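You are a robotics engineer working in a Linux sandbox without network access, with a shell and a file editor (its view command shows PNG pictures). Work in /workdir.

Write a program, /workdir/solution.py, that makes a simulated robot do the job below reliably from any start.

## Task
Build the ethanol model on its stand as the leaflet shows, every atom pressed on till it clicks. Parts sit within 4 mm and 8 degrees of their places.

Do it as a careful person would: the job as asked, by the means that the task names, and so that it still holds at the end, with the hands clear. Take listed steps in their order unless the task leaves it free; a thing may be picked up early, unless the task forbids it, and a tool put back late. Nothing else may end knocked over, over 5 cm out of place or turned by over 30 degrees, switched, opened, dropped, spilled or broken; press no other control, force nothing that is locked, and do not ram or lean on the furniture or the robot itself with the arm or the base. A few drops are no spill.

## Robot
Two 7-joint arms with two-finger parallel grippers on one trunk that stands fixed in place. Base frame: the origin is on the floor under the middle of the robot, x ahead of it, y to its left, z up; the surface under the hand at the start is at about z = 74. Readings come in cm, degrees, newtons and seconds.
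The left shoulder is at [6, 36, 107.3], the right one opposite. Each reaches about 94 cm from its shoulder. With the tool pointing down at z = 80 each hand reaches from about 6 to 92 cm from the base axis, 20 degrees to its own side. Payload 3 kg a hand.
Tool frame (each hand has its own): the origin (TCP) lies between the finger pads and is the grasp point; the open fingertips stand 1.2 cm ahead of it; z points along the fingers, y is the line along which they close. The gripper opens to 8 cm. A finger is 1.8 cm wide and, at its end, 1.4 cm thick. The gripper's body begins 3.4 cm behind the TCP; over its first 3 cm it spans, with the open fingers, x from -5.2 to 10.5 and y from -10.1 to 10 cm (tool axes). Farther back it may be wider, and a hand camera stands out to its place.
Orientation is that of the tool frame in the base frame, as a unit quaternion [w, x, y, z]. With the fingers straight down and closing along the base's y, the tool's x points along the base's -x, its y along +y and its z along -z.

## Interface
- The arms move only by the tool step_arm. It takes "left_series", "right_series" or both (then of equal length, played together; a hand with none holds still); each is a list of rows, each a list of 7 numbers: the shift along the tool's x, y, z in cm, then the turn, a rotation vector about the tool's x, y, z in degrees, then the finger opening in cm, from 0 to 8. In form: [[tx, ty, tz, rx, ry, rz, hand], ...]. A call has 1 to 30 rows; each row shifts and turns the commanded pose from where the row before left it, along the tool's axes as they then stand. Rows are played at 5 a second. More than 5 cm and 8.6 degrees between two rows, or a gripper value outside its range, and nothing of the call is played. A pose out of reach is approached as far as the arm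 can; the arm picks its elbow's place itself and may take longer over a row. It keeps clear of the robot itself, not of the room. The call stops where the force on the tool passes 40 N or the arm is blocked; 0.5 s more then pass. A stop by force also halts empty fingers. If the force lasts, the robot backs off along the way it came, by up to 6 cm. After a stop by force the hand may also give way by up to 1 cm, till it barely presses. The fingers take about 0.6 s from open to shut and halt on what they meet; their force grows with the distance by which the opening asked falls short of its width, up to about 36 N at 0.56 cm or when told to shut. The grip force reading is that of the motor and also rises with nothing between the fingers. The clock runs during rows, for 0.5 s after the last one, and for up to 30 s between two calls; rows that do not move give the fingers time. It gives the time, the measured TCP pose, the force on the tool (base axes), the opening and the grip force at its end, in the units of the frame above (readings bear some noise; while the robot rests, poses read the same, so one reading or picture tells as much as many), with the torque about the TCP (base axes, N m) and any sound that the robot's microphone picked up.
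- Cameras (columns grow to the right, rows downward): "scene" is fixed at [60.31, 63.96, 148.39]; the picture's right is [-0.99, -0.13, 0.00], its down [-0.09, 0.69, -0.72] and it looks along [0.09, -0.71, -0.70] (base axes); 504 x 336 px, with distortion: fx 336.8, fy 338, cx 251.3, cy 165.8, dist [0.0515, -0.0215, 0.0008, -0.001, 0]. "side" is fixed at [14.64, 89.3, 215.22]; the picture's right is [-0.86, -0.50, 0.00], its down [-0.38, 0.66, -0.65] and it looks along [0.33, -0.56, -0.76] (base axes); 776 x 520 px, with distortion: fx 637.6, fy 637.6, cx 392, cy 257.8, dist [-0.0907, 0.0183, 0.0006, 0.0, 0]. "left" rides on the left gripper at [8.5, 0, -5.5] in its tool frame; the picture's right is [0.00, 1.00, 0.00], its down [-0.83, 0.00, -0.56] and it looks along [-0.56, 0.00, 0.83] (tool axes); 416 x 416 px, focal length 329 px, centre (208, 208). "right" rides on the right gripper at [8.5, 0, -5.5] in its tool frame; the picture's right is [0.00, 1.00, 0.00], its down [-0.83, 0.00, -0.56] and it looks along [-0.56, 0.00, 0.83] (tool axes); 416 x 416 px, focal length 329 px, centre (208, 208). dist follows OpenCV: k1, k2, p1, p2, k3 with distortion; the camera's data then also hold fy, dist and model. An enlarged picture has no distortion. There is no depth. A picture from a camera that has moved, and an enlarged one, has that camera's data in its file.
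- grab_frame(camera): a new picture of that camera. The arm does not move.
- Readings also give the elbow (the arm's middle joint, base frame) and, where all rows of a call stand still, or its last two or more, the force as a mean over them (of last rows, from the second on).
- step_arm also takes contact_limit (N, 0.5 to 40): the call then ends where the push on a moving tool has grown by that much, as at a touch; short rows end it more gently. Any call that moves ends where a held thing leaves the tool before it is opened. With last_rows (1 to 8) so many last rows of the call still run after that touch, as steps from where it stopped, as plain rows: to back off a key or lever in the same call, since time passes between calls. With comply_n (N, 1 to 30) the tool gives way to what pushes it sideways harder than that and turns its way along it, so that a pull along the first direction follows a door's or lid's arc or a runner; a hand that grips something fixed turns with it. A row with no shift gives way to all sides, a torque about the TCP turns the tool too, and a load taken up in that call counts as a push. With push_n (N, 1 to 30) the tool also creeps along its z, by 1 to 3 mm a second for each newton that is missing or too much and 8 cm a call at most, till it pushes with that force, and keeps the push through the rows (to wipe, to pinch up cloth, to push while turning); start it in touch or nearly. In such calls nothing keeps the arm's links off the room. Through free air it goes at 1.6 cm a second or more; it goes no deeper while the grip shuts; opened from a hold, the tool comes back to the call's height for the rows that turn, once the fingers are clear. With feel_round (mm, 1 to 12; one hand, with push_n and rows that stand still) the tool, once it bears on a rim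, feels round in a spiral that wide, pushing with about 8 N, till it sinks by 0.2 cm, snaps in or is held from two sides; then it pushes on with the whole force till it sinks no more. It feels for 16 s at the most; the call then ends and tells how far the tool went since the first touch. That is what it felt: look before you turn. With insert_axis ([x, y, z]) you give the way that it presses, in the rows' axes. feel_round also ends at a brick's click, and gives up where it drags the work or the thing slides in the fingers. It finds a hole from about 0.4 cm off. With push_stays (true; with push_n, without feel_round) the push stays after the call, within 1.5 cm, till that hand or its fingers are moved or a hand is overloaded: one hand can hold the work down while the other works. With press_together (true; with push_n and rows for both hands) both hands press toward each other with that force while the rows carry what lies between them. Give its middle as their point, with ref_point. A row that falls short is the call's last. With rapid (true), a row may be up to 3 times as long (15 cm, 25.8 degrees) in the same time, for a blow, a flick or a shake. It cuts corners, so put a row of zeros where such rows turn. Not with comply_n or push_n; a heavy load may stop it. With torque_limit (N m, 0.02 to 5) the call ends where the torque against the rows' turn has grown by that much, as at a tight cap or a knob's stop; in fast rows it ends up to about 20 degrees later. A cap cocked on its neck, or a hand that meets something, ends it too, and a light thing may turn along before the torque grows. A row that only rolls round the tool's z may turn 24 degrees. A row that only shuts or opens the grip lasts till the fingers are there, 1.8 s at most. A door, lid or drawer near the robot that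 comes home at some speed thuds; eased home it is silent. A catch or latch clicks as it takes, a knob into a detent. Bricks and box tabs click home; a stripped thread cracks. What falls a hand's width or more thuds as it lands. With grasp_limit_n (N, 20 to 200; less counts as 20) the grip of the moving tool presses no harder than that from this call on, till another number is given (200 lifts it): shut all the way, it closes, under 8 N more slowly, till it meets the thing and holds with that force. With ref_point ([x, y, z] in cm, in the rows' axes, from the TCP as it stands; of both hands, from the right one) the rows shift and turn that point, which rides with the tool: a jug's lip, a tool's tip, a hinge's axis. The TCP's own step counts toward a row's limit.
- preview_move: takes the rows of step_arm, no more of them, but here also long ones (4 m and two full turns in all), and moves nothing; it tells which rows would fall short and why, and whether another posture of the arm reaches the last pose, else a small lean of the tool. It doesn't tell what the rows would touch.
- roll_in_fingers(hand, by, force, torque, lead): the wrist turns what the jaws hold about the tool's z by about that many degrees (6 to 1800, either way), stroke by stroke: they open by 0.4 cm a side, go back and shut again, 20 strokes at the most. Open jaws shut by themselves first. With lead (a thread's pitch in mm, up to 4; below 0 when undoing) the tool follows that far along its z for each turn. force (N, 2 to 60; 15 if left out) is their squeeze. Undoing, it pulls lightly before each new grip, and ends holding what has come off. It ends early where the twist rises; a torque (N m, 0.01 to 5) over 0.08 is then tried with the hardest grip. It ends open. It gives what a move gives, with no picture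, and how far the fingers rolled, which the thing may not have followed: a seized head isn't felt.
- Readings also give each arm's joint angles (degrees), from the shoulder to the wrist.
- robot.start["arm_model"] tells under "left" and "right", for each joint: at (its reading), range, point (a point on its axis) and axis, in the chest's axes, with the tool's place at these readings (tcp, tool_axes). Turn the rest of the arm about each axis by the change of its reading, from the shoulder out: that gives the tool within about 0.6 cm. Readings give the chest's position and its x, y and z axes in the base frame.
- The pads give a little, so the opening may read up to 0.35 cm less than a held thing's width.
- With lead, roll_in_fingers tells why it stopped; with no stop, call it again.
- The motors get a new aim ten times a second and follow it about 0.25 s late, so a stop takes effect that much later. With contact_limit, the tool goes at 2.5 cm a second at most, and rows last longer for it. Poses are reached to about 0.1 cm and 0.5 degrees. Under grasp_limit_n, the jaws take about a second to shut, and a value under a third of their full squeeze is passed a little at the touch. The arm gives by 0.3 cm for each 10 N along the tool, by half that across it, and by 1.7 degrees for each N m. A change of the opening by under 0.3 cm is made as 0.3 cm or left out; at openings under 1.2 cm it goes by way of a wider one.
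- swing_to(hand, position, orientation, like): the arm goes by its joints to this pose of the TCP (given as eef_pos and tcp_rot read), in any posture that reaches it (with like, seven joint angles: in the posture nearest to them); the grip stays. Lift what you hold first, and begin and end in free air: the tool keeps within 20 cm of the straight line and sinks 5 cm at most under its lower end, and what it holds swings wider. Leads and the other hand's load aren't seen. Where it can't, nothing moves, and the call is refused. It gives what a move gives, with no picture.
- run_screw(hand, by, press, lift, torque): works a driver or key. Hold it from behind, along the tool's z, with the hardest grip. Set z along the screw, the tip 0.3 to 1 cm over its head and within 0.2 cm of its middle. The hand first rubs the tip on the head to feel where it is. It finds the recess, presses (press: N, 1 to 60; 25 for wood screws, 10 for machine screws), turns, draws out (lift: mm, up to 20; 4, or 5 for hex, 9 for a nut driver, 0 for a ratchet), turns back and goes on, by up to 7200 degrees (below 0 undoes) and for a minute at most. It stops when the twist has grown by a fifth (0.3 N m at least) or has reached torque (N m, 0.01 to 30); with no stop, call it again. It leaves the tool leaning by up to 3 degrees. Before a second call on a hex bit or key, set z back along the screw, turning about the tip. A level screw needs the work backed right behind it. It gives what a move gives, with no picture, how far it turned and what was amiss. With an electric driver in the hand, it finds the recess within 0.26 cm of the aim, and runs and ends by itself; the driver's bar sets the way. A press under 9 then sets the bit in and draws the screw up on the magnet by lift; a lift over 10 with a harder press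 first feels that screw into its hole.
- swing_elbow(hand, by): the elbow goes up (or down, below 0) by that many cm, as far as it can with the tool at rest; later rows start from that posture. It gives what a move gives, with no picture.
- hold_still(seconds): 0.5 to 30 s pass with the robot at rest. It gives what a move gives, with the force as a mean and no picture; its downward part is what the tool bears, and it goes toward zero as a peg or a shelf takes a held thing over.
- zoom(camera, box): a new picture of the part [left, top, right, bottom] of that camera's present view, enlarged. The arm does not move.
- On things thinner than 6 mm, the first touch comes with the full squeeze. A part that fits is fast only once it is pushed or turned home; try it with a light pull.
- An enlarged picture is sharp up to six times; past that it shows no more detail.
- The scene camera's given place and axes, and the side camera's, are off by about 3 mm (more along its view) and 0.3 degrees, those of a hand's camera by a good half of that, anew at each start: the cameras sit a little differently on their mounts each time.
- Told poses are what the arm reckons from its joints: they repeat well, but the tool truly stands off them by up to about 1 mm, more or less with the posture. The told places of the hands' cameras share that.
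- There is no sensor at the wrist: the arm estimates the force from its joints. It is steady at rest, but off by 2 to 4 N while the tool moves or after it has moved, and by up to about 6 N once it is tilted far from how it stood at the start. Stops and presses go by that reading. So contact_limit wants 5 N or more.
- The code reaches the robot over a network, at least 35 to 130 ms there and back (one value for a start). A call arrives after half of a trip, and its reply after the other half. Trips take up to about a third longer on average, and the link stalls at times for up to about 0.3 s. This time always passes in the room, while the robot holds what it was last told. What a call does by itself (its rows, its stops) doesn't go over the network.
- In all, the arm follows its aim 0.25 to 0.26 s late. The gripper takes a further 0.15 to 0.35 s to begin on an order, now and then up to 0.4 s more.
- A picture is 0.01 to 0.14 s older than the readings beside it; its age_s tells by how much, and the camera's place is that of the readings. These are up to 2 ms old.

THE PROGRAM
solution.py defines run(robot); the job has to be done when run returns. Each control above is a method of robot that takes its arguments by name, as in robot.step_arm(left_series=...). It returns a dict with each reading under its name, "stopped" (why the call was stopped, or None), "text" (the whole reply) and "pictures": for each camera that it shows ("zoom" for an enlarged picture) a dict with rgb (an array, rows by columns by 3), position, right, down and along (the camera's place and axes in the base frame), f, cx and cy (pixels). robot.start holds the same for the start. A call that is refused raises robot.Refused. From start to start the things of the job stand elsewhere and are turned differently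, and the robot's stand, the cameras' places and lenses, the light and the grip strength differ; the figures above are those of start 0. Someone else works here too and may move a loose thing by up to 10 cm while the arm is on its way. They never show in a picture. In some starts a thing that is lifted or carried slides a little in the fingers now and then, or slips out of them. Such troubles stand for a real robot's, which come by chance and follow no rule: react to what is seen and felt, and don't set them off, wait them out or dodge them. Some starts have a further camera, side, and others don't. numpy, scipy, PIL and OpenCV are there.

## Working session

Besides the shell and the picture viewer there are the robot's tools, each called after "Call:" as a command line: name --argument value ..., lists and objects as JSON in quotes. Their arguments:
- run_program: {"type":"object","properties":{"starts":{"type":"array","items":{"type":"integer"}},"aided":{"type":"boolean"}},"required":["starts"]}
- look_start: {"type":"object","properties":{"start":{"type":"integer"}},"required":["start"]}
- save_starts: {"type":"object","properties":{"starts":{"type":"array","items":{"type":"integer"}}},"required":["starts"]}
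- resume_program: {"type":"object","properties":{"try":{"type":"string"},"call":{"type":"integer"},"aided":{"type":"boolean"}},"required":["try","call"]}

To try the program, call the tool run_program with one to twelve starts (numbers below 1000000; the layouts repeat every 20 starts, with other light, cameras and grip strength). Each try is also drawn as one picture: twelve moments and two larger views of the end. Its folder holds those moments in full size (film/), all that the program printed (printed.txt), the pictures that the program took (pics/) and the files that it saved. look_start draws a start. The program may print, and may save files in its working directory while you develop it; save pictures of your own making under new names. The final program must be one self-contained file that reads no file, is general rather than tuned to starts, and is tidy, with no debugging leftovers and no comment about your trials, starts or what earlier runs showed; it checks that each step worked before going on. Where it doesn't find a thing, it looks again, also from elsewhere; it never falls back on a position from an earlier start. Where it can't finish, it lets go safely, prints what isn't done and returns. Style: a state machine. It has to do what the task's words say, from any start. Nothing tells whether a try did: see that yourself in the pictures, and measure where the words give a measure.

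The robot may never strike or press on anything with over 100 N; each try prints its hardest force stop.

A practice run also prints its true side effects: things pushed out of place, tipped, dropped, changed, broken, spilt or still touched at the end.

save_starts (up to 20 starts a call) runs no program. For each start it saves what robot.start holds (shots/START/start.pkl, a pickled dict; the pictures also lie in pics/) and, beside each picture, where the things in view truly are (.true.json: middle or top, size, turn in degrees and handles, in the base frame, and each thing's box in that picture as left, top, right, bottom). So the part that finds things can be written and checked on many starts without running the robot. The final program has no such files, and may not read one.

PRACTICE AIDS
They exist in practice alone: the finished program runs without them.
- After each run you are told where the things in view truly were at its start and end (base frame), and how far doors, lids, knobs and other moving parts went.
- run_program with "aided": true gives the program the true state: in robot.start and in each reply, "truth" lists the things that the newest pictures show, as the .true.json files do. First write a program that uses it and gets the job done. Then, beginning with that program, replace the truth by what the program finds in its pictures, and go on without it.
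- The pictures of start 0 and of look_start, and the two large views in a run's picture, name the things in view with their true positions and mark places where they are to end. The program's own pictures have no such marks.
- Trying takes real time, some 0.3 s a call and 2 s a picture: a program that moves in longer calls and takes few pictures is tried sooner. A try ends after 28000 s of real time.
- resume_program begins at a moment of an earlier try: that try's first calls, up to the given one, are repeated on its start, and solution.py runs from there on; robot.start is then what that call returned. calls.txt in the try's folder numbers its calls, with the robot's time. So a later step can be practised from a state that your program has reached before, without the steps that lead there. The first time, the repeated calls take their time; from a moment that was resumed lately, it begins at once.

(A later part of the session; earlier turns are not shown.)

```bash
cd /workdir; cat src/i_job.py
```

```text
# ---------------------------------------------------------------- the job

@dataclass
class Step:
    kind: Kind
    parent: int          # the step whose atom this one is pressed onto; None for the post
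    outward: np.ndarray  # from the parent to this atom, in the stand's frame
    facing: np.ndarray   # the side on which its first hole ends up


STEPS = (
    Step(PLAIN, None, Z, Y),
    *(Step(HYDROGEN, 0, direction(azimuth, 90 - BOND), Z) for azimuth in (-30, 90, -150)),
    Step(PEGGED, 0, Z, -Y),
    Step(OXYGEN, 4, direction(-90, BOND - 90), Z),
    *(Step(HYDROGEN, 4, direction(azimuth, BOND - 90), Z) for azimuth in (30, 150)),
    Step(HYDROGEN, 5, Z, X),
)
# Where the left camera stands (x from the stand, y and z in the base frame), and the spot beside the stand
# that it looks at. The right camera mirrors it.
LOOKOUTS = (((-34, 30, 128), (-2, 16)), ((-14, 22, 125), (10, 24)),
            ((-16, 26, 121), (-12, 24)), ((-8, 18, 127), (10, 0)))
ASIDE = ((-20, 38, 152), (50, 45))  # there a hand is out of the other one's way
HOVER = 1.9   # a held part waits this far short of its seat while it is measured
TRIES = 12    # for one step
# One camera is least sure along its line of sight, so a peg that misses its hole is tried again shifted that way.
PROBES = (0.0, 0.14, -0.14, 0.26, -0.26, 0.0)
LONGEST_LEG = (70, 50, 70, 60, 110, 80, 160)  # for each joint, in one swing


class Job:
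    """The state machine: each state is a method that returns the next state."""

    def __init__(self, robot):
        self.rig = Rig(robot)
        self.world = World(self.rig)
        self.planner = Planner(self.rig, self.world)
        self.posts = dict.fromkeys(HANDS)  # the lookout at which each hand stands, if any
        self.lookout = 0
        self.hand = self.part = self.visit = self.prospects = None
        self.held = None       # the part in the fingers, in the tool frame
        self.base = None       # what it goes onto, as the working hand sees it
        self.way_out = None    # a tool pose back in free air
        self.slipped = False   # whether this step's atom got away from the fingers
        self.no_atoms, self.shunned = [], []
        self.tries = self.misses = 0

    def run(self):
        state = self.begin
        while state:
            try:
                state = state()
            except Trouble as trouble:
                print(f"Step {len(self.world.built) + 1}: {trouble}.")
                self.tries += 1
                state = self.recover if self.tries < TRIES else self.give_up

    @property
    def step(self):
        return STEPS[len(self.world.built)]

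    # ---- states

    def begin(self):
        """Finds the stand, which also tells where the furniture is."""
        self.take_posts(*LOOKOUTS[self.lookout])
        for hand in HANDS:
            self.rig.calibrate(hand)
        self.world.stand = find_stand(self.overview())
        if self.world.stand is None:
            self.lookout = (self.lookout + 1) % len(LOOKOUTS)
            raise Trouble("the stand is not in sight")
        self.lookout = 0
        self.take_posts(*LOOKOUTS[0])
        views = [self.rig.look(hand, np.array([[*place_of(self.world.stand) + 3 * Z, 8.0]])) for hand in HANDS]
        label = fit_part(LABEL, self.world.stand, views, 0.5, freedom=(0.5, 2.0), apart=APART)
        if label.share(RIM) > 0.6:
            self.world.stand = levelled(shifted(label.frame, np.mean(label.offsets, 0)), FOOT_TOP)
        return self.survey

    def survey(self):
        """Brings the leaflet, the boards and the loose atoms up to date."""
        self.take_posts(*LOOKOUTS[self.lookout])
        if self.slipped and self.find_in_hole():
            return self.choose
        world, views = self.world, self.overview()
        leaflet = find_leaflet(views, world.stand)
        world.leaflet = world.leaflet if leaflet is None else leaflet
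        for view in views:
            if world.leaflet is not None:
                view.blank(leaflet_box(world.leaflet).corners())
            for part in world.built:
                view.blank_part(part, 0.4)
        if self.lookout == 0:
            world.boards = find_boards(views, world.stand)
        spots = find_spots(views, world.stand)
        world.loose = [part for part in world.loose if not any(view.shows(place_of(part.frame)) for view in views)
                       or any(kind.radius == part.kind.radius and part.distance(place) < 0.3 for kind, place in spots)]
        for kind, place in spots:
            if (all(part.distance(place) > 0.8 for part in world.loose)
                    and all(np.linalg.norm(place - other) > 1.5 for other in self.no_atoms)):
                self.examine(kind, place, [hand for hand, view in zip(HANDS, views) if view.shows(place)] or HANDS)
        if not any(part.kind is self.step.kind for part in world.loose):
            world.loose = [part for part in world.loose if part.kind.radius != self.step.kind.radius]
            self.lookout = (self.lookout + 1) % len(LOOKOUTS)
            raise Trouble(f"no loose {self.step.kind.name} is in sight")
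        self.lookout = 0
        return self.choose

    def choose(self):
        """Picks the atom, the hand and the grip."""
        kind = self.step.kind
        parts = [part for part in self.world.loose if part.kind is kind]
        parts = [part for part in parts if part.in_hole] or parts
        if kind.holes:
            parts = [max(parts, key=lambda part: part.frame[2, 3])]
            self.inspect(parts[0])
        self.take_posts(*ASIDE)
        self.base = Part(POST, self.world.stand) if self.step.parent is None else self.world.built[self.step.parent]
        self.prospects = Prospects(self.planner, kind, self.goal())
        options = []
        # Those near the stand go first, before the model grows over them.
        for part in sorted(parts, key=lambda part: span_between(part.frame, self.world.stand)):
            options.append((self.prospects.pick(part, self.shunned), part))
            if options[-1][0].cost < self.prospects.of_holds.min() + 4:
                break
        self.visit, self.part = min(options, key=lambda option: option[0].cost)
        if not np.isfinite(self.visit.cost):
            raise Trouble(f"no grip on the {kind.name} was found")
        self.hand = self.visit.hand
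        return self.fetch

    def fetch(self):
        """Closes in on the atom by sight, grips it and lifts it."""
        rig, hand, part = self.rig, self.hand, self.part
        self.shunned.append(self.visit.tool)
        rig.grip(hand, opening_for(part.kind))
        self.travel(hand, self.visit.posture)
        self.way_out = rig.tool(hand)
        views = []
        for short, reach in ((1.3, 1.2), (0.0, 0.4)):
            views.append(self.look_at(hand, part, 0.7))
            fit = find_again(part, views, reach, 12) or find_again(part, views[-1:], 1.2, 24)
            if fit is None:
                raise Trouble(f"the {part.kind.name} is no longer where it was")
            part.frame, ahead = fit.frame, self.visit.tool[:3, 2]
            tool = pose(rot_of(self.visit.tool), place_of(part.frame) - AHEAD * ahead)
            if self.world.hand_gap(hand, tool[None], opening_for(part.kind), part)[0] < -0.15:
                raise Trouble(f"there is no room for the planned grip on the {part.kind.name}")
            self.move(shifted(tool, -short * ahead), stride=0.5 if short else 0.25, contact_limit=8)
        rig.grip(hand, 0)
        hold = inverse(rig.tool(hand)) @ part.frame
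        hold[1, 3] = 0
        self.held = Part(part.kind, hold)
        self.world.loose.remove(part)
        self.way_out, self.slipped = shifted(rig.tool(hand), STAND_OFF * part.way_up()), part.in_hole
        self.check_hold()
        self.back_out()
        self.sight_held()
        return self.bring

    def bring(self):
        """Carries the atom to the model, unless it must first be gripped another way."""
        self.visit = self.planner.press(self.hand, self.held, self.goal())
        instead = LAY_COST + (rest_costs(self.held.kind, self.held.frame[None])[:, 0] + self.prospects.of_rests).min()
        if not np.isfinite(self.visit.cost) or self.visit.cost > instead + 2:
            return self.lay_down
        self.travel(self.hand, self.visit.posture)
        self.way_out, self.misses, self.rig.clicked = self.rig.tool(self.hand), 0, False
        self.sight_held()
        return self.align

    def lay_down(self):
        """Lays the held atom on the table, turned for a better grip."""
        self.visit = self.planner.lay(self.hand, self.held, self.prospects)
        if not np.isfinite(self.visit.cost):
            raise Trouble("no free spot on the table is within reach")
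        self.travel(self.hand, self.visit.posture)
        self.way_out = self.rig.tool(self.hand)
        self.sight_held()
        tool = self.visit.tool
        lowest = min(z - radius for *_, z, radius in Part(self.held.kind, tool @ self.held.frame).balls())
        tool = shifted(tool, (TABLE_TOP - lowest) * Z)
        self.move(shifted(tool, 0.7 * Z), contact_limit=8)
        self.rig.slide(self.hand, shifted(tool, -0.05 * Z), stride=0.08, contact_limit=5)
        self.let_go()
        return self.survey

    def align(self):
        """Lines the peg up with its hole, both measured by the same camera."""
        for _ in range(4):
            seat = self.seat()
            if not np.isfinite(self.planner.rate_presses(self.hand, self.held.kind, seat[None], self.goal())[0][0]):
                raise Trouble("the atom cannot be pressed on as it now sits in the fingers")
            self.move(shifted(seat, -HOVER * self.goal()[:3, 2]), contact_limit=8)
            self.measure_held()
            self.measure_base()
            if span_between(seat, self.seat()) < 0.35 and turn_between(seat, self.seat()) < 4:
                return self.press
        raise Trouble("the peg and its hole do not line up")

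    def press(self):
        """Feeds the peg into the hole, then pushes ever harder till it clicks."""
        rig, hand, inward = self.rig, self.hand, self.goal()[:3, 2]
        away = axes_from(inward, place_of(self.goal()) - place_of(rig.tool(hand) @ CAMERA))[:, 0]
        seat, last = shifted(self.seat(), PROBES[self.misses] * away), self.misses == len(PROBES) - 1
        axis = (inward @ rot_of(seat)).tolist()
        self.move(shifted(seat, -(HOVER - 0.5) * inward), contact_limit=8)
        rig.slide(hand, shifted(seat, -0.25 * inward), stride=0.12, contact_limit=8)
        options = {"comply_n": 2}
        for push in (8, 14, 20, 25, 30):
            if rig.clicked:
                break
            self.check_hold()
            rig.still(hand, 6, push_n=push, insert_axis=axis, **options)
            short = (place_of(seat) - place_of(rig.tool(hand))) @ inward
            if short < -0.8 or (short > 0.6 and (not last or "feel_round" in options)):
                break
            options = {"feel_round": 4} if short > 0.6 else {"comply_n": 2}
        if rig.clicked:
            return self.release
        if last:
            raise Trouble("the atom does not click on")
        self.misses += 1
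        self.move(shifted(rig.tool(hand), -HOVER * inward), stride=0.5)
        self.measure_held()
        return self.align

    def release(self):
        """Lets go, and checks that the atom stays in its place."""
        part = Part(self.held.kind, self.goal())
        self.world.built.append(part)
        self.let_go()
        if not find_ball(part, [self.look_at(self.hand, part, 0.5)], 0.5).shows_ball():
            self.take_posts(*LOOKOUTS[0])
            if not any(find_ball(part, [self.look_at(hand, part, 0.8)], 0.8).shows_ball() for hand in HANDS):
                self.world.built.pop()
                raise Trouble(f"the {part.kind.name} did not stay on")
        self.tries, self.shunned, self.slipped = 0, [], False
        return self.survey if len(self.world.built) < len(STEPS) else self.finish

    def finish(self):
        """Takes the hands away from the finished model."""
        self.take_posts(*LOOKOUTS[0])
        print("The ethanol model is built.")

    def recover(self):
        """Gets back into free air, with empty fingers, and forgets what may have moved."""
        if self.held and not self.holding():
            self.held, self.slipped = None, True
        if self.held:
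            self.back_out()
            return self.lay_down
        self.free_hand()
        if len(self.world.built) == len(STEPS):
            return self.finish
        if self.lookout == 0:
            self.world.loose = []
        self.no_atoms = []
        return self.begin if self.world.stand is None else self.survey

    def give_up(self):
        """Puts down what is held, takes the hands away and tells what is left to do."""
        for action in (self.back_out, self.lay_down, self.lay_down, self.lower_and_let_go):
            if self.held and self.holding():
                with suppress(Trouble):
                    action()
        self.held = None
        with suppress(Trouble):
            self.free_hand()
            self.take_posts(*LOOKOUTS[0])
        missing = [step.kind.name for step in STEPS[len(self.world.built):]]
        print("Not done: " + (", ".join(missing) + " not pressed on." if missing else "the hands are not put away."))

    # ---- where the atom is to go

    def goal(self):
        """The pose of this step's atom once it sits on its base."""
        step, base = self.step, self.base
        outward, facing = rot_of(self.world.stand) @ step.outward, rot_of(self.world.stand) @ step.facing
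        if base.kind is POST:
            return pose(axes_from(-outward, facing), place_of(base.frame) + SEAT * outward)
        outward = max((rot_of(base.frame) @ hole.axis for hole in base.kind.holes), key=outward.dot)
        length = base.kind.mouth + step.kind.shoulder
        return pose(axes_from(-outward, facing), place_of(base.frame) + length * outward)

    def seat(self):
        """The tool pose, nearest to the present one, in which the held atom sits at its goal."""
        tools = self.goal() @ pose(turn(Z, np.array(self.held.kind.spins, float))) @ inverse(self.held.frame)
        return tools[np.sum(rot_of(tools) * rot_of(self.rig.tool(self.hand)), (1, 2)).argmax()]

    # ---- looking

    def overview(self):
        return [self.rig.look(hand).blank_covers() for hand in HANDS]

    def look_at(self, hand, part, margin):
        view = self.rig.look(hand, part.balls(margin))
        view.covers += [other for other in self.world.parts() if other is not part]
        return view

    def find_in_hole(self):
        """Looks whether an atom that got away has stayed in the hole, and notes it if so."""
        self.world.loose = [part for part in self.world.loose if not part.in_hole]
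        part = Part(self.step.kind, shifted(self.goal(), -0.4 * self.goal()[:3, 2]), in_hole=True)
        for hand in HANDS:
            fit = find_ball(part, [self.look_at(hand, part, 1.0)], 0.7)
            if fit.shows_ball():
                self.world.loose.append(part)
                return True
        return False

    def examine(self, kind, place, hands):
        """Looks closely at a patch of an atom's colour, and notes what it is."""
        views = [self.rig.look(hand, np.array([[*place, kind.tip + 0.8]])) for hand in hands]
        for view in views:
            for other in self.world.parts():
                view.blank_part(other, 0.1)
        part = find_atom(kind, place, views, may_be_plain=kind is PEGGED and not self.world.built)
        if part is None or any(other.distance(place_of(part.frame)) < 0 for other in self.world.loose):
            self.no_atoms.append(place)
        else:
            self.world.loose.append(part)

    def inspect(self, part):
        """Finds how the atom's holes lie, from new sides if need be. Those that no side shows are guessed."""
        tried = [self.look_at(hand, part, 0.8) for hand in HANDS]
        views = [view for view in tried if find_ball(part, [view], 1.2).shows_ball()]
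        if not views:
            raise Trouble(f"the {part.kind.name} is no longer where it was")
        for _ in range(5):
            part.frame, doubtful = find_holes(part, views)
            if not len(doubtful):
                return
            self.take_posts(*ASIDE)
            visit = self.planner.vantage(part, doubtful, views)
            if not np.isfinite(visit.cost):
                return
            self.travel(visit.hand, visit.posture)
            views.append(self.look_at(visit.hand, part, 0.8))
            if not find_ball(part, views[-1:], 1.2).shows_ball():
                raise Trouble(f"the {part.kind.name} is no longer where it was")

    def sight_held(self):
        """Finds how the atom now sits in the fingers. Returns whether it was made out."""
        self.check_hold()
        tool = self.rig.tool(self.hand)
        part = Part(self.held.kind, tool @ self.held.frame)
        fit = find_again(part, [self.look_at(self.hand, part, 0.6)], 0.8, 28)
        if fit is not None:
            self.held = Part(part.kind, inverse(tool) @ fit.frame)
        return fit is not None

    def measure_held(self):
        if not self.sight_held():
            raise Trouble(f"the {self.held.kind.name} was not made out in the fingers")

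    def measure_base(self):
        """Finds the post, or the atom with the hole, beside the held one."""
        kind, frame = self.base.kind, self.base.frame
        middle = place_of(frame) + (POST.shoulder - 0.5) * Z * (kind is POST)
        view = self.rig.look(self.hand, np.array([[*middle, 2.6]]))
        view.covers += [Part(self.held.kind, self.rig.tool(self.hand) @ self.held.frame)]
        view.covers += [part for i, part in enumerate(self.world.built) if i != self.step.parent]
        fit = fit_part(kind, frame, [view], 0.5, freedom=(0.15, (0.01, 0.01, 1.0)))
        if fit.share(PEG if kind is POST else BALL) < 0.5:
            raise Trouble(f"the {kind.name} was not made out")
        self.base = Part(kind, fit.frame)

    # ---- moving

    def holding(self):
        return abs(self.rig.width(self.hand) - 2 * self.held.kind.radius + 0.1) < 0.45

    def check_hold(self):
        if self.held and not self.holding():
            raise Trouble(f"the {self.held.kind.name} is not in the fingers")

    def check_move(self, stopped):
        self.check_hold()
        if stopped:
            raise Trouble(f"a move was stopped ({stopped})")

    def move(self, tool, **options):
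        self.check_move(self.rig.settle(self.hand, tool, **options))

    def back_out(self):
        if self.way_out is not None:
            tool, self.way_out = self.way_out, None
            self.check_move(self.rig.slide(self.hand, tool, stride=1.0))

    def free_hand(self):
        """Opens the fingers and draws them back, if they are still near an atom."""
        if self.way_out is not None:
            self.rig.grip(self.hand, opening_for(self.part.kind))
            self.back_out()

    def lower_and_let_go(self):
        """Sets the held atom down on whatever lies below it."""
        tool = self.rig.tool(self.hand)
        self.rig.slide(self.hand, shifted(tool, (TABLE_TOP - tool[2, 3]) * Z), contact_limit=6)
        self.let_go()

    def let_go(self):
        tool = self.rig.tool(self.hand)
        self.rig.grip(self.hand, opening_for(self.held.kind))
        self.held, self.way_out = None, shifted(tool, -WAY_OUT * tool[:3, 2])
        self.back_out()

    def travel(self, hand, goal):
        """Swings an arm to a posture, in legs short enough that the robot keeps to the planned way."""
        self.posts[hand] = None
        for shortening in (1, 2, 4):
            with suppress(Refusal):
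                for q in self.planner.route(hand, goal, self.held if hand == self.hand else None):
                    start = self.rig.joints(hand)
                    legs = 1 + int(shortening * np.max(np.abs(q - start) / LONGEST_LEG))
                    for leg in np.linspace(start, q, legs + 1)[1:]:
                        self.check_move(self.rig.swing(hand, leg))
                return
        raise Trouble(f"the {hand} arm would not go the planned way")

    def take_posts(self, eye, sight):
        """Brings both hands to a lookout, the working one first."""
        stand = IN_FRONT if self.world.stand is None else place_of(self.world.stand)
        for hand in sorted(HANDS, key=lambda hand: self.posts[hand] is not None):
            side = np.array([1, 1 if hand == "left" else -1, 1])
            place = side * (max(stand[0] + eye[0], 24), *eye[1:])
            if self.posts[hand] is None or np.linalg.norm(self.posts[hand] - place) > 1:
                rolls = np.array([0.0, -30, 30, -60, 60])
                tools = aimed(place, stand + side * (*sight, 0)) @ CAMERA @ pose(turn(Z, rolls)) @ inverse(CAMERA)
                visit = self.planner.best(hand, tools, self.planner.rate(hand, tools, [], 8.0), np.abs(rolls) / 5)
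                if not np.isfinite(visit.cost):
                    raise Trouble(f"the {hand} hand cannot get to its lookout")
                self.travel(hand, visit.posture)
                if self.rig.opening[hand] < 8 and not self.held:
                    self.rig.grip(hand, 8)
                self.posts[hand] = place


def run(robot):
    Job(robot).run()
```

```bash
cd /workdir; cat src/d_fit.py; cat src/c_parts.py
```

```text
# ---------------------------------------------------------------- fitting parts to pictures

CAMERA = pose(axes_from((-0.563, 0, 0.826), Y), (8.5, 0, -5.5))  # a hand camera in the tool frame
FOCAL, MIDDLE = 328.8, 208.0
BALL, PEG, RIM = range(3)  # the groups of a part's outline


class View:
    """A picture with its camera, and the solids that may hide things in it."""

    def __init__(self, picture, covers=()):
        self.rgb = picture["rgb"].astype(np.float32)
        self.eye = np.array(picture["position"], float)
        self.axes = np.array([picture["right"], picture["down"], picture["along"]], float)
        self.focal, self.middle = picture["f"], np.array([picture["cx"], picture["cy"]]) - 0.5
        self.covers = list(covers)
        self.usable = np.pad(np.ones(np.subtract(self.rgb.shape[:2], 8), np.uint8), 4)

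    def project(self, points):
        local = (points - self.eye) @ self.axes.T
        return self.middle + self.focal * local[..., :2] / np.maximum(local[..., 2:], 0.1)

    def inside(self, pixels):
        spots = np.clip(np.rint(pixels), 0, np.array(self.usable.shape[::-1]) - 1).astype(int)
        return self.usable[spots[..., 1], spots[..., 0]] > 0

    def shows(self, points):
        return self.inside(self.project(points))

    def blank(self, points):
        """Leaves out the part of the picture that the points span."""
        spots = np.clip(self.project(points), -5000, 5000).astype(np.int32)
        cv2.fillConvexPoly(self.usable, cv2.convexHull(spots), 0)

    def blank_covers(self):
        for box in self.covers:
            self.blank(box.corners())
        return self

    def blank_part(self, part, margin):
        for *middle, radius in part.balls(margin):
            self.blank(middle + radius * direction(*grid(np.arange(0, 360, 30), np.arange(-75, 76, 30)).T))

    def pixels_per_cm(self, point):
        return self.focal / max((point - self.eye) @ self.axes[2], 1.0)

    def smooth(self, sigma):
        return cv2.GaussianBlur(self.rgb, (0, 0), max(sigma, 0.8))

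    def steps(self, sigma):
        """The picture with its colour steps of about this width kept, and its soft shading taken out."""
        return 1.5 * (self.smooth(sigma) - self.smooth(4 * sigma))

    def normals(self, points, tangents):
        """Pixels of outline points, and the outline's normals there."""
        pixels = self.project(points)
        along = unit(self.project(points + 1e-3 * tangents) - pixels + 1e-12)
        return pixels, np.stack([-along[..., 1], along[..., 0]], -1)

    def clear_of(self, points, solids, margin):
        """Whether the lines of sight to the points pass the solids by the margin."""
        steps = np.geomspace(0.15, 16, 60)[:, None]
        gap = self.eye - points
        path = points[:, None] + unit(gap)[:, None] * np.minimum(steps, np.linalg.norm(gap, axis=1)[:, None, None])
        return np.all([s.distance(path).min(1) > margin for s in solids] + [np.ones(len(points), bool)], 0)


def sample(image, pixels):
    flat = pixels.reshape(-1, pixels.shape[-2], 2).astype(np.float32)
    values = cv2.remap(image, flat, None, cv2.INTER_CUBIC, borderMode=cv2.BORDER_REPLICATE)
    return values.reshape(pixels.shape[:-1] + image.shape[2:])


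def contrast(inner, outer, shade):
    """Strength of a colour step: of any step, or with a shade only of one that way in green and blue."""
    step = inner - outer
    return np.where(shade == 0, np.linalg.norm(step, axis=-1), np.maximum(shade * (step[..., 1] + step[..., 2]), 0))


def outline(kind, eyes, groups=(BALL, PEG, RIM)):
    """The edges of a part for eyes (n, 3) in its frame: points, tangents, facing, group and shade."""
    pieces = []

    def add(points, tangents, facing, group, shade=0):
        shape = (len(eyes), points.shape[-2])
        pieces.append([np.broadcast_to(points, shape + (3,)), np.broadcast_to(tangents, shape + (3,)),
                       np.broadcast_to(facing, shape), np.full(shape, group), np.full(shape, shade)])

    def circle(axis, count):
        axes = axes_from(axis)
        spokes = direction(np.arange(count) * 360 / count) @ np.swapaxes(axes, -1, -2)
        return spokes, np.cross(axes[..., None, :, 2], spokes)

    span = np.linalg.norm(eyes, axis=1)[:, None, None]
    if kind.radius and BALL in groups:
        spokes, tangents = circle(eyes, 120)
        ratio = kind.radius / span
        add(eyes[:, None] * ratio ** 2 + kind.radius * np.sqrt(1 - ratio ** 2) * spokes, tangents, True, BALL)
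    if kind.stick and PEG in groups:
        sides = ((kind.stick, np.linspace(kind.radius + 0.1, kind.shoulder - 0.1, 16)),
                 (kind.pin, np.linspace(kind.shoulder + 0.1, kind.tip - 0.15, 6)))
        for radius, heights in sides:
            spread = np.degrees(np.arccos(np.minimum(radius / np.hypot(eyes[:, 0], eyes[:, 1]), 1)))
            for side in (-1, 1):
                add(radius * direction(azimuth_of(eyes) + side * spread)[:, None] + heights[:, None] * Z, Z, True, PEG)
        spokes, tangents = circle(Z, 24)
        bevel = 0.1
        for radius, height, faces in ((kind.stick, kind.shoulder, (spokes, Z)),
                                      (kind.pin, kind.tip - bevel, (spokes, spokes + Z)),
                                      (kind.pin - bevel, kind.tip, (spokes + Z, Z))):
            points = radius * spokes + height * Z
            first, second = (np.sum((eyes[:, None] - points) * face, -1) > 0 for face in faces)
            add(points, tangents, first != second, PEG)
    if RIM in groups:
        for hole in kind.holes:
            spokes, tangents = circle(hole.axis, 30)
            facing = unit(eyes - kind.mouth * hole.axis) @ hole.axis > 0.25
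            add(kind.mouth * hole.axis + hole.rim * spokes, tangents, facing[:, None], RIM, hole.shade)
        for start, end in np.array(kind.lines):
            add(np.linspace(start, end, 14)[1:-1], unit(end - start), True, RIM, kind.line_shade)
    points, tangents, facing, group, shade = (np.concatenate(column, 1) for column in zip(*pieces))
    sight = unit(eyes[:, None] - points)
    nearest = points - sight * np.minimum(np.sum(points * sight, -1, keepdims=True), 0)
    return points, tangents, facing & ((group != PEG) | (np.linalg.norm(nearest, axis=-1) > kind.radius)), group, shade


def support(kind, frames, views, groups, blur, offsets=None):
    """How strongly the pictures show these groups of edges, for each of many guesses at a part's pose."""
    total = np.zeros(len(frames))
    for view, offset in zip(views, np.zeros((len(views), 3)) if offsets is None else offsets):
        sigma = max(blur * view.pixels_per_cm(place_of(frames).mean(0)), 0.8)
        image = view.steps(sigma)
        for first in range(0, len(frames), 2000):
            guesses = shifted(frames[first:first + 2000], offset)
            eyes = ((view.eye - place_of(guesses))[:, None] @ rot_of(guesses))[:, 0]
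            points, tangents, facing, _, shade = outline(kind, eyes, groups)
            pixels, normals = view.normals(carry(guesses, points), tangents @ rot_of(guesses).swapaxes(1, 2))
            strength = contrast(sample(image, pixels - sigma * normals), sample(image, pixels + sigma * normals), shade)
            total[first:first + 2000] += np.sum((strength / (strength + 12) - 0.25) * (facing & view.inside(pixels)), 1)
    return total


def best_guess(kind, frames, views, groups, blur, offsets=None, doubt=0.0):
    return frames[(support(kind, frames, views, groups, blur, offsets) - doubt).argmax()]


def hole_support(kind, rots, middles, views):
    """How well the pictures show a ball's holes, for each of many guesses at its rotation.

    A ring must be paler than the ball round it and than its bore; an opening must be darker than the ball.
    """
    total = np.zeros(len(rots))
    for view, middle in zip(views, middles):
        light = np.log(view.smooth(0.02 * view.pixels_per_cm(middle))[..., 1:].sum(-1) + 10)
        for hole in kind.holes:
            axes = rots @ hole.axis
            cells = np.rint(np.c_[azimuth_of(axes), 90 - angle_between(axes, Z)] / 1.5) @ (1, 1j)
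            cells, which = np.unique(cells, return_inverse=True)
            axes = direction(1.5 * cells.real, 1.5 * cells.imag)[:, None]
            spokes = direction(np.arange(0, 360, 15)) @ axes_from(axes[:, 0]).swapaxes(1, 2)
            outside = kind.radius * unit(kind.mouth * axes + (hole.rim + 0.13) * spokes)
            on_ring, inside = kind.mouth * axes + (hole.rim - 0.09) * spokes, (kind.mouth - 0.12) * axes + 0.15 * spokes
            pixels = [view.project(middle + circle) for circle in (outside, on_ring, inside)]
            ball, ring, bore = (sample(light, circle) for circle in pixels)
            merit = np.clip((ring - np.maximum(ball, bore)) / 0.3, 0, 1) - 0.3 if hole.shade > 0 else \
                0.7 * np.clip((ball - ring) / 0.4, 0, 1) - 0.15
            facing = np.sum(unit(view.eye - middle - outside) * unit(outside), -1)
            total += np.sum(merit * np.clip(4 * facing - 0.6, 0, 1) * view.inside(pixels[0]), 1)[which]
    return total


def edge_profiles(image, pixels, normals, shade, offsets):
    """The strength of colour steps at these offsets along each normal, averaged a little along the edge."""
    across = pixels[:, None] + normals[:, None] * np.r_[offsets[0] - 0.5, offsets, offsets[-1] + 0.5][:, None]
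    profile = np.mean([sample(image, across + along * normals[:, None, ::-1] * (1, -1)) for along in (-2, 0, 2)], 0)
    return contrast(profile[:, :-2], profile[:, 2:], shade[:, None])


def find_edges(image, pixels, normals, shade, reach):
    """The offset (pixels) of the best edge along each normal, and its strength in units of the picture's grain."""
    spots = grid(*(np.linspace(10, size - 10, 12) for size in image.shape[1::-1]))
    grain = np.median(edge_profiles(image, spots, np.tile(X[:2], (len(spots), 1)), 0 * spots[:, 0], steps_to(3, 0.5)))
    offsets = steps_to(np.ceil(reach) + 0.5, 0.5)
    strength = edge_profiles(image, pixels, normals, shade, offsets) / max(grain, 0.3)
    peak = (strength[:, 1:-1] >= strength[:, :-2]) & (strength[:, 1:-1] >= strength[:, 2:])
    merit = peak * np.sqrt(strength[:, 1:-1]) * np.exp(-0.5 * (offsets[1:-1] / reach) ** 2)
    rows, best = np.arange(len(pixels)), merit.argmax(1) + 1
    before, top, after = (strength[rows, best + k] for k in (-1, 0, 1))
    fine = 0.25 * (before - after) / np.minimum(before - 2 * top + after, -1e-6)
    return offsets[best] + np.clip(fine, -0.5, 0.5), top * (merit.max(1) > 0)


@dataclass
class Fit:
    frame: np.ndarray   # the pose as the last view sees it
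    offsets: list       # where the other views see the part instead
    seen: np.ndarray    # outline points in sight, by group
    matched: np.ndarray  # of those, the ones that lie on an edge

    def share(self, group):
        return self.matched[group] / max(self.seen[group], 1)

    def shows_ball(self):
        return self.share(BALL) > 0.55 and self.seen[BALL] >= 40 and np.abs(self.offsets).max() < 1.0

    def shows_turn(self):
        """Whether the peg and a ring were found, as far as they should be in sight."""
        return all(self.seen[group] < 15 or self.matched[group] >= min(0.5 * self.seen[group], most)
                   for group, most in ((PEG, 40), (RIM, 18)))


def fit_part(kind, frame, views, reach, groups=(BALL, PEG, RIM), freedom=(2.0, 20.0), apart=0.0, offsets=None):
    """Moves a part's outline onto the edges in the views, from up to `reach` away.

    freedom is how far its place (cm) and its turn about its own axes (degrees) are thought to be off.
    With `apart`, each view may see it shifted by about so much, as views from differently turned hands do.
    """
    first, count = frame, len(views)
    offsets = np.zeros((count, 3)) if offsets is None else np.array(offsets)
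    swell = 0.0  # blur and shading make a ball look a little larger or smaller than it is
    spread = np.r_[np.full(3, np.radians(freedom[1])), np.full(3, freedom[0]), 0.012,
                   np.full(3 * count - 3, max(apart, 1e-3)), np.full(3, 1e-3)]
    for search in np.r_[np.geomspace(max(reach, 0.06), 0.06, 7), 0.06, 0.06]:
        normal = np.diag(spread ** -2)
        gradient = -normal @ np.r_[np.radians(turn_vector(rot_of(first).T @ rot_of(frame))),
                                   place_of(frame) - place_of(first), swell, offsets.ravel()]
        seen, matched = np.zeros(3), np.zeros(3)
        for i, view in enumerate(views):
            part = Part(kind, shifted(frame, offsets[i]))
            middle, rot = place_of(part.frame), rot_of(part.frame)
            eye = ((view.eye - middle) @ rot)[None]
            points, tangents, ok, group, shade = (a[0] for a in outline(kind, eye, groups))
            points, tangents = carry(part.frame, points), tangents @ rot.T
            ok = ok & view.shows(points)
            ok &= view.clear_of(points, [part], -0.03) & view.clear_of(points, view.covers, 0.05)
            if not ok.any():
                continue
            points, tangents, group, shade = points[ok], tangents[ok], group[ok], shade[ok]
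            outward = unit(points - middle) * (group == BALL)[:, None]
            points = points + swell * outward
            pixels, normals = view.normals(points, tangents)
            scale = view.pixels_per_cm(middle)
            image = view.steps(max(1.0, 0.1 * search * scale))
            found, strength = find_edges(image, pixels, normals, shade, max(search * scale, 2.0))
            moves = view.project(points[:, None] + 1e-3 * np.eye(3)) - pixels[:, None]
            slope = 1e3 * np.sum(moves * normals[:, None], -1)
            rows = np.zeros((len(points), len(spread)))
            rows[:, :3] = np.cross(points - middle, slope) @ rot * (group != BALL)[:, None]
            rows[:, 3:6] = rows[:, 7 + 3 * i:10 + 3 * i] = slope
            rows[:, 6] = np.sum(slope * outward, 1)
            noise = max(0.6, 0.2 * search * scale)
            weight = strength ** 3 / (strength ** 3 + 3.5 ** 3) / (noise ** 2 + found ** 2) / 4
            normal += rows.T @ (rows * weight[:, None])
            gradient += rows.T @ (weight * found)
            seen += np.bincount(group, minlength=3)
            matched += np.bincount(group, (np.abs(found) < max(1.0, 0.025 * scale)) & (strength > 2.8), 3)
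        step = np.linalg.solve(normal, gradient)
        frame = pose(rot_of(frame) @ Rotation.from_rotvec(step[:3]).as_matrix(), place_of(frame) + step[3:6])
        swell += step[6]
        offsets += step[7:].reshape(-1, 3)
    return Fit(frame, list(offsets), seen, matched)


def find_ball(part, views, reach, apart=0.0):
    """Fits the ball alone, up to `reach` from where the part is thought to be."""
    middle, places = place_of(part.frame), []
    normal, pull = np.eye(3) / reach ** 2, middle / reach ** 2
    for view in views:
        step, axes = max(0.06, reach / 16), axes_from(middle - view.eye)
        deep = max(step * np.linalg.norm(middle - view.eye) / part.kind.radius, 0.25)
        shifts = grid(steps_to(reach, step), steps_to(reach, step), steps_to(reach, deep)) @ axes.T
        places.append(place_of(best_guess(part.kind, shifted(part.frame, shifts), [view], (BALL,), 0.6 * step,
                                          doubt=3 * np.sum(shifts ** 2, 1) / reach ** 2)))
        weight = axes @ np.diag(np.array([0.1, 0.1, deep]) ** -2) @ axes.T
        normal, pull = normal + weight, pull + weight @ places[-1]
    middle = np.linalg.solve(normal, pull)
    sights = unit(np.array(places) - [view.eye for view in views])
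    places = places + sights * np.sum((middle - places) * sights, 1, keepdims=True)
    return fit_part(part.kind, pose(rot_of(part.frame), places[-1]), views, 0.12, (BALL,), (reach, 1.0), apart,
                    places - places[-1])


def twisted(kind, frame, twists, views, group, offsets):
    """Of a pose turned by each of the rotation vectors, the one that suits this group of edges best."""
    guesses = frame @ pose(Rotation.from_rotvec(twists, degrees=True).as_matrix())
    if group == PEG:
        scores = support(kind, guesses, views, (PEG,), 0.04, offsets)
    else:
        scores = hole_support(kind, rot_of(guesses), place_of(frame) + offsets, views)
    return guesses[(scores - np.linalg.norm(twists, axis=1) / 6).argmax()]


def find_again(part, views, reach, swing, apart=0.0):
    """Fits a part that may have moved by `reach` and turned by `swing` degrees. None if it is not there."""
    kind, ball = part.kind, find_ball(part, views, reach, apart)
    if not ball.shows_ball():
        return None
    eye = (views[-1].eye - place_of(ball.frame)) @ rot_of(ball.frame)
    lead = Z if kind.stick else max((hole.axis for hole in kind.holes if hole.shade > 0), key=eye.dot)
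    steps = steps_to(swing, 1.0 if kind.stick else 1.5)
    twists = grid(steps, steps, [0.0]) @ axes_from(lead).T
    frame = twisted(kind, ball.frame, twists, views, PEG if kind.stick else RIM, ball.offsets)
    if kind.stick and kind.holes:
        frame = twisted(kind, frame, np.outer(steps, Z), views, RIM, ball.offsets)
    fits = [fit_part(kind, start, views, 0.12, freedom=(reach, 3.0), apart=apart, offsets=ball.offsets)
            for start in (frame, ball.frame)]
    fits = [fit for fit in fits if fit.shows_ball() and fit.shows_turn()]
    return max(fits, default=None, key=lambda fit: fit.matched.sum() - turn_between(part.frame, fit.frame) / 4)


# ---------------------------------------------------------------- the kit

BOND = 109.47  # between any two bonds of an atom


def bond(polar, azimuth):
    return direction(azimuth, 90 - polar)


@dataclass(eq=False)
class Hole:
    axis: np.ndarray
    rim: float          # radius of the edge that shows
    shade: int = 1      # +1 a pale ring, -1 a dark opening


@dataclass(eq=False)
class Kind:
    """A part's shape. The origin is the ball's middle; z is the way the part is pressed on."""
    name: str
    radius: float
    mouth: float = 0.0      # from the middle to the rims of the holes
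    holes: tuple = ()
    stick: float = 0.0      # the peg is a stick of this radius up to the shoulder,
    shoulder: float = 0.0
    pin: float = 0.0        # then a thinner pin up to the tip
    tip: float = 0.0
    spins: tuple = (0.0,)   # turns about z that leave it the same
    lines: tuple = ()       # straight edges, as pairs of ends
    line_shade: int = 0     # +1 where the left of these edges is the paler side

    def distance(self, points):
        """Signed distance of points from the part."""
        out = np.linalg.norm(points, axis=-1) - self.radius
        if self.stick:
            across, along = np.hypot(points[..., 0], points[..., 1]), points[..., 2]
            for radius, end in ((self.stick, self.shoulder), (self.pin, self.tip - 0.1)):
                out = np.minimum(out, np.maximum(across - radius, np.maximum(-along, along - end)))
        return out

    def balls(self):
        """Spheres (x, y, z, radius) that fill the part."""
        out = [(0, 0, 0, self.radius)]
        if self.stick:
            out += [(0, 0, z, self.stick) for z in np.arange(self.shoulder - 0.3, self.radius, -0.7)]
            out += [(0, 0, self.tip - self.pin, self.pin)]
        return np.array(out)

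    def rests(self):
        """The rotations in which the part can be left on a table, but for turns about the upright."""
        if self.stick:
            slope = 1 - np.degrees(np.arcsin((self.radius - self.stick) / self.shoulder))
            slopes = [slope] if self.holes else [slope, 0]  # with no holes to keep in place, the peg may be let sink
            return (axes_from(direction(0, slopes), Z)[:, None] @ turn(Z, np.arange(0, 360, 10))).reshape(-1, 3, 3)
        return np.array([turn(Y, tilt) @ turn(Z, roll) for tilt in (180, 140, 100, 60) for roll in range(0, 360, 30)])


HYDROGEN = Kind("hydrogen", 1.4, stick=0.555, shoulder=3.13, pin=0.3, tip=4.02, spins=tuple(range(0, 360, 10)))
OXYGEN = Kind("oxygen", 2.005, 1.95, (Hole(bond(BOND, 0), 0.49),), 0.7, 4.39, 0.45, 5.4)
PEGGED = Kind("pegged carbon", 2.09, 2.035,
              (Hole(bond(BOND, 0), 0.655), Hole(bond(BOND, 120), 0.493), Hole(bond(BOND, 240), 0.493)),
              0.71, 4.8, 0.455, 5.8)
PLAIN = Kind("plain carbon", 2.09, 2.035,
             (Hole(-Z, 0.5, -1), *(Hole(bond(180 - BOND, a), 0.493) for a in (0, 120, 240))), spins=(0, 120, 240))


def border(corners):
    return tuple(zip(corners, np.roll(corners, -1, 0)))


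def rectangle(x, y, middle=(0.0, 0.0, 0.0)):
    return np.array([(-x, -y, 0), (x, -y, 0), (x, y, 0), (-x, y, 0)]) / 2 + middle


# The stand's origin is on top of its foot, with the label toward -x.
TABLE_TOP, BOARD_TOP, FOOT_TOP = 74.0, 75.0, 75.25
SEAT = 10.75  # from there up to the middle of the first carbon
POST = Kind("post", 0.0, stick=0.5, shoulder=8.75, pin=0.3, tip=9.65)
FOOT = Kind("foot", 0.0, stick=6.0, shoulder=FOOT_TOP - TABLE_TOP)
LABEL = Kind("label", 0.0, lines=border(rectangle(1.4, 5.6, (-3.6, 0, 0))), line_shade=1)
LEAFLET = Kind("leaflet", 0.0, line_shade=1,
               lines=border(np.array([(0, -21, 0.2), (13.4, -21, 26.5), (13.4, 21, 26.5), (0, 21, 0.2)])))


def fingertips(opening):
    """The sharp edges of the fingertips that the hand's own camera sees, in the tool frame."""
    edges = np.array([[(0.88, 0.15, 0.941), (0.88, 0.9, 0.941)], [(0.88, 0.906, 0.8), (0.88, 0.906, -0.5)],
                      [(0.6, 0.81, -0.543), (-0.6, 0.81, -0.543)], [(-0.872, 0.1, -0.543), (-0.872, 0.8, -0.543)]])
    edges = edges + Y * opening / 2
    return Kind("fingertips", 0.0, lines=tuple(np.r_[edges, edges * (1, -1, 1)]))


@dataclass(eq=False)
class Part:
    kind: Kind
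    frame: np.ndarray
    in_hole: bool = False  # it hangs in a hole without having clicked

    def way_up(self):
        """The direction in which it comes free."""
        return -self.frame[:3, 2] if self.in_hole else Z

    def distance(self, points):
        return self.kind.distance((points - place_of(self.frame)) @ rot_of(self.frame))

    def balls(self, margin=0.0):
        balls = self.kind.balls()
        return np.c_[carry(self.frame, balls[:, :3]), balls[:, 3] + margin]


@dataclass(eq=False)
class Box:
    frame: np.ndarray
    low: np.ndarray
    high: np.ndarray

    def distance(self, points):
        return box_distance((points - place_of(self.frame)) @ rot_of(self.frame), self.low, self.high)

    def corners(self):
        return carry(self.frame, grid(*zip(self.low, self.high)))


def gripper_boxes(opening):
    """Lower and upper corners (n, 2, 3) of the gripper in the tool frame; the fingers come first."""
    a = opening / 2
    return np.array([
        [(-0.95, a, -1.1), (0.95, a + 1.45, 1.2)], [(-0.95, -a - 1.45, -1.1), (0.95, -a, 1.2)],
        [(-1.1, a, -3.4), (1.1, a + 2.7, -1.1)], [(-1.1, -a - 2.7, -3.4), (1.1, -a, -1.1)],
        [(-3.0, -10.2, -10.5), (3.0, 10.2, -3.4)],   # palm
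        [(-5.2, -2.0, -8.5), (-3.0, 2.0, -4.0)],     # box on its back
        [(3.0, -2.0, -9.5), (10.5, 2.0, -3.6)],      # camera and stalk
        [(-4.5, -10.0, -15.0), (4.5, 10.0, -10.5)],  # wrist
    ])


def gripper_points(opening):
    """Points along the gripper's edges, and which of them lie on the fingers."""
    groups = [grid(*(np.linspace(a, b, 2 + int((b - a) / 5)) for a, b in zip(low, high)))
              for low, high in gripper_boxes(opening)]
    points = np.concatenate(groups)
    return points, np.arange(len(points)) < sum(len(group) for group in groups[:4])
```

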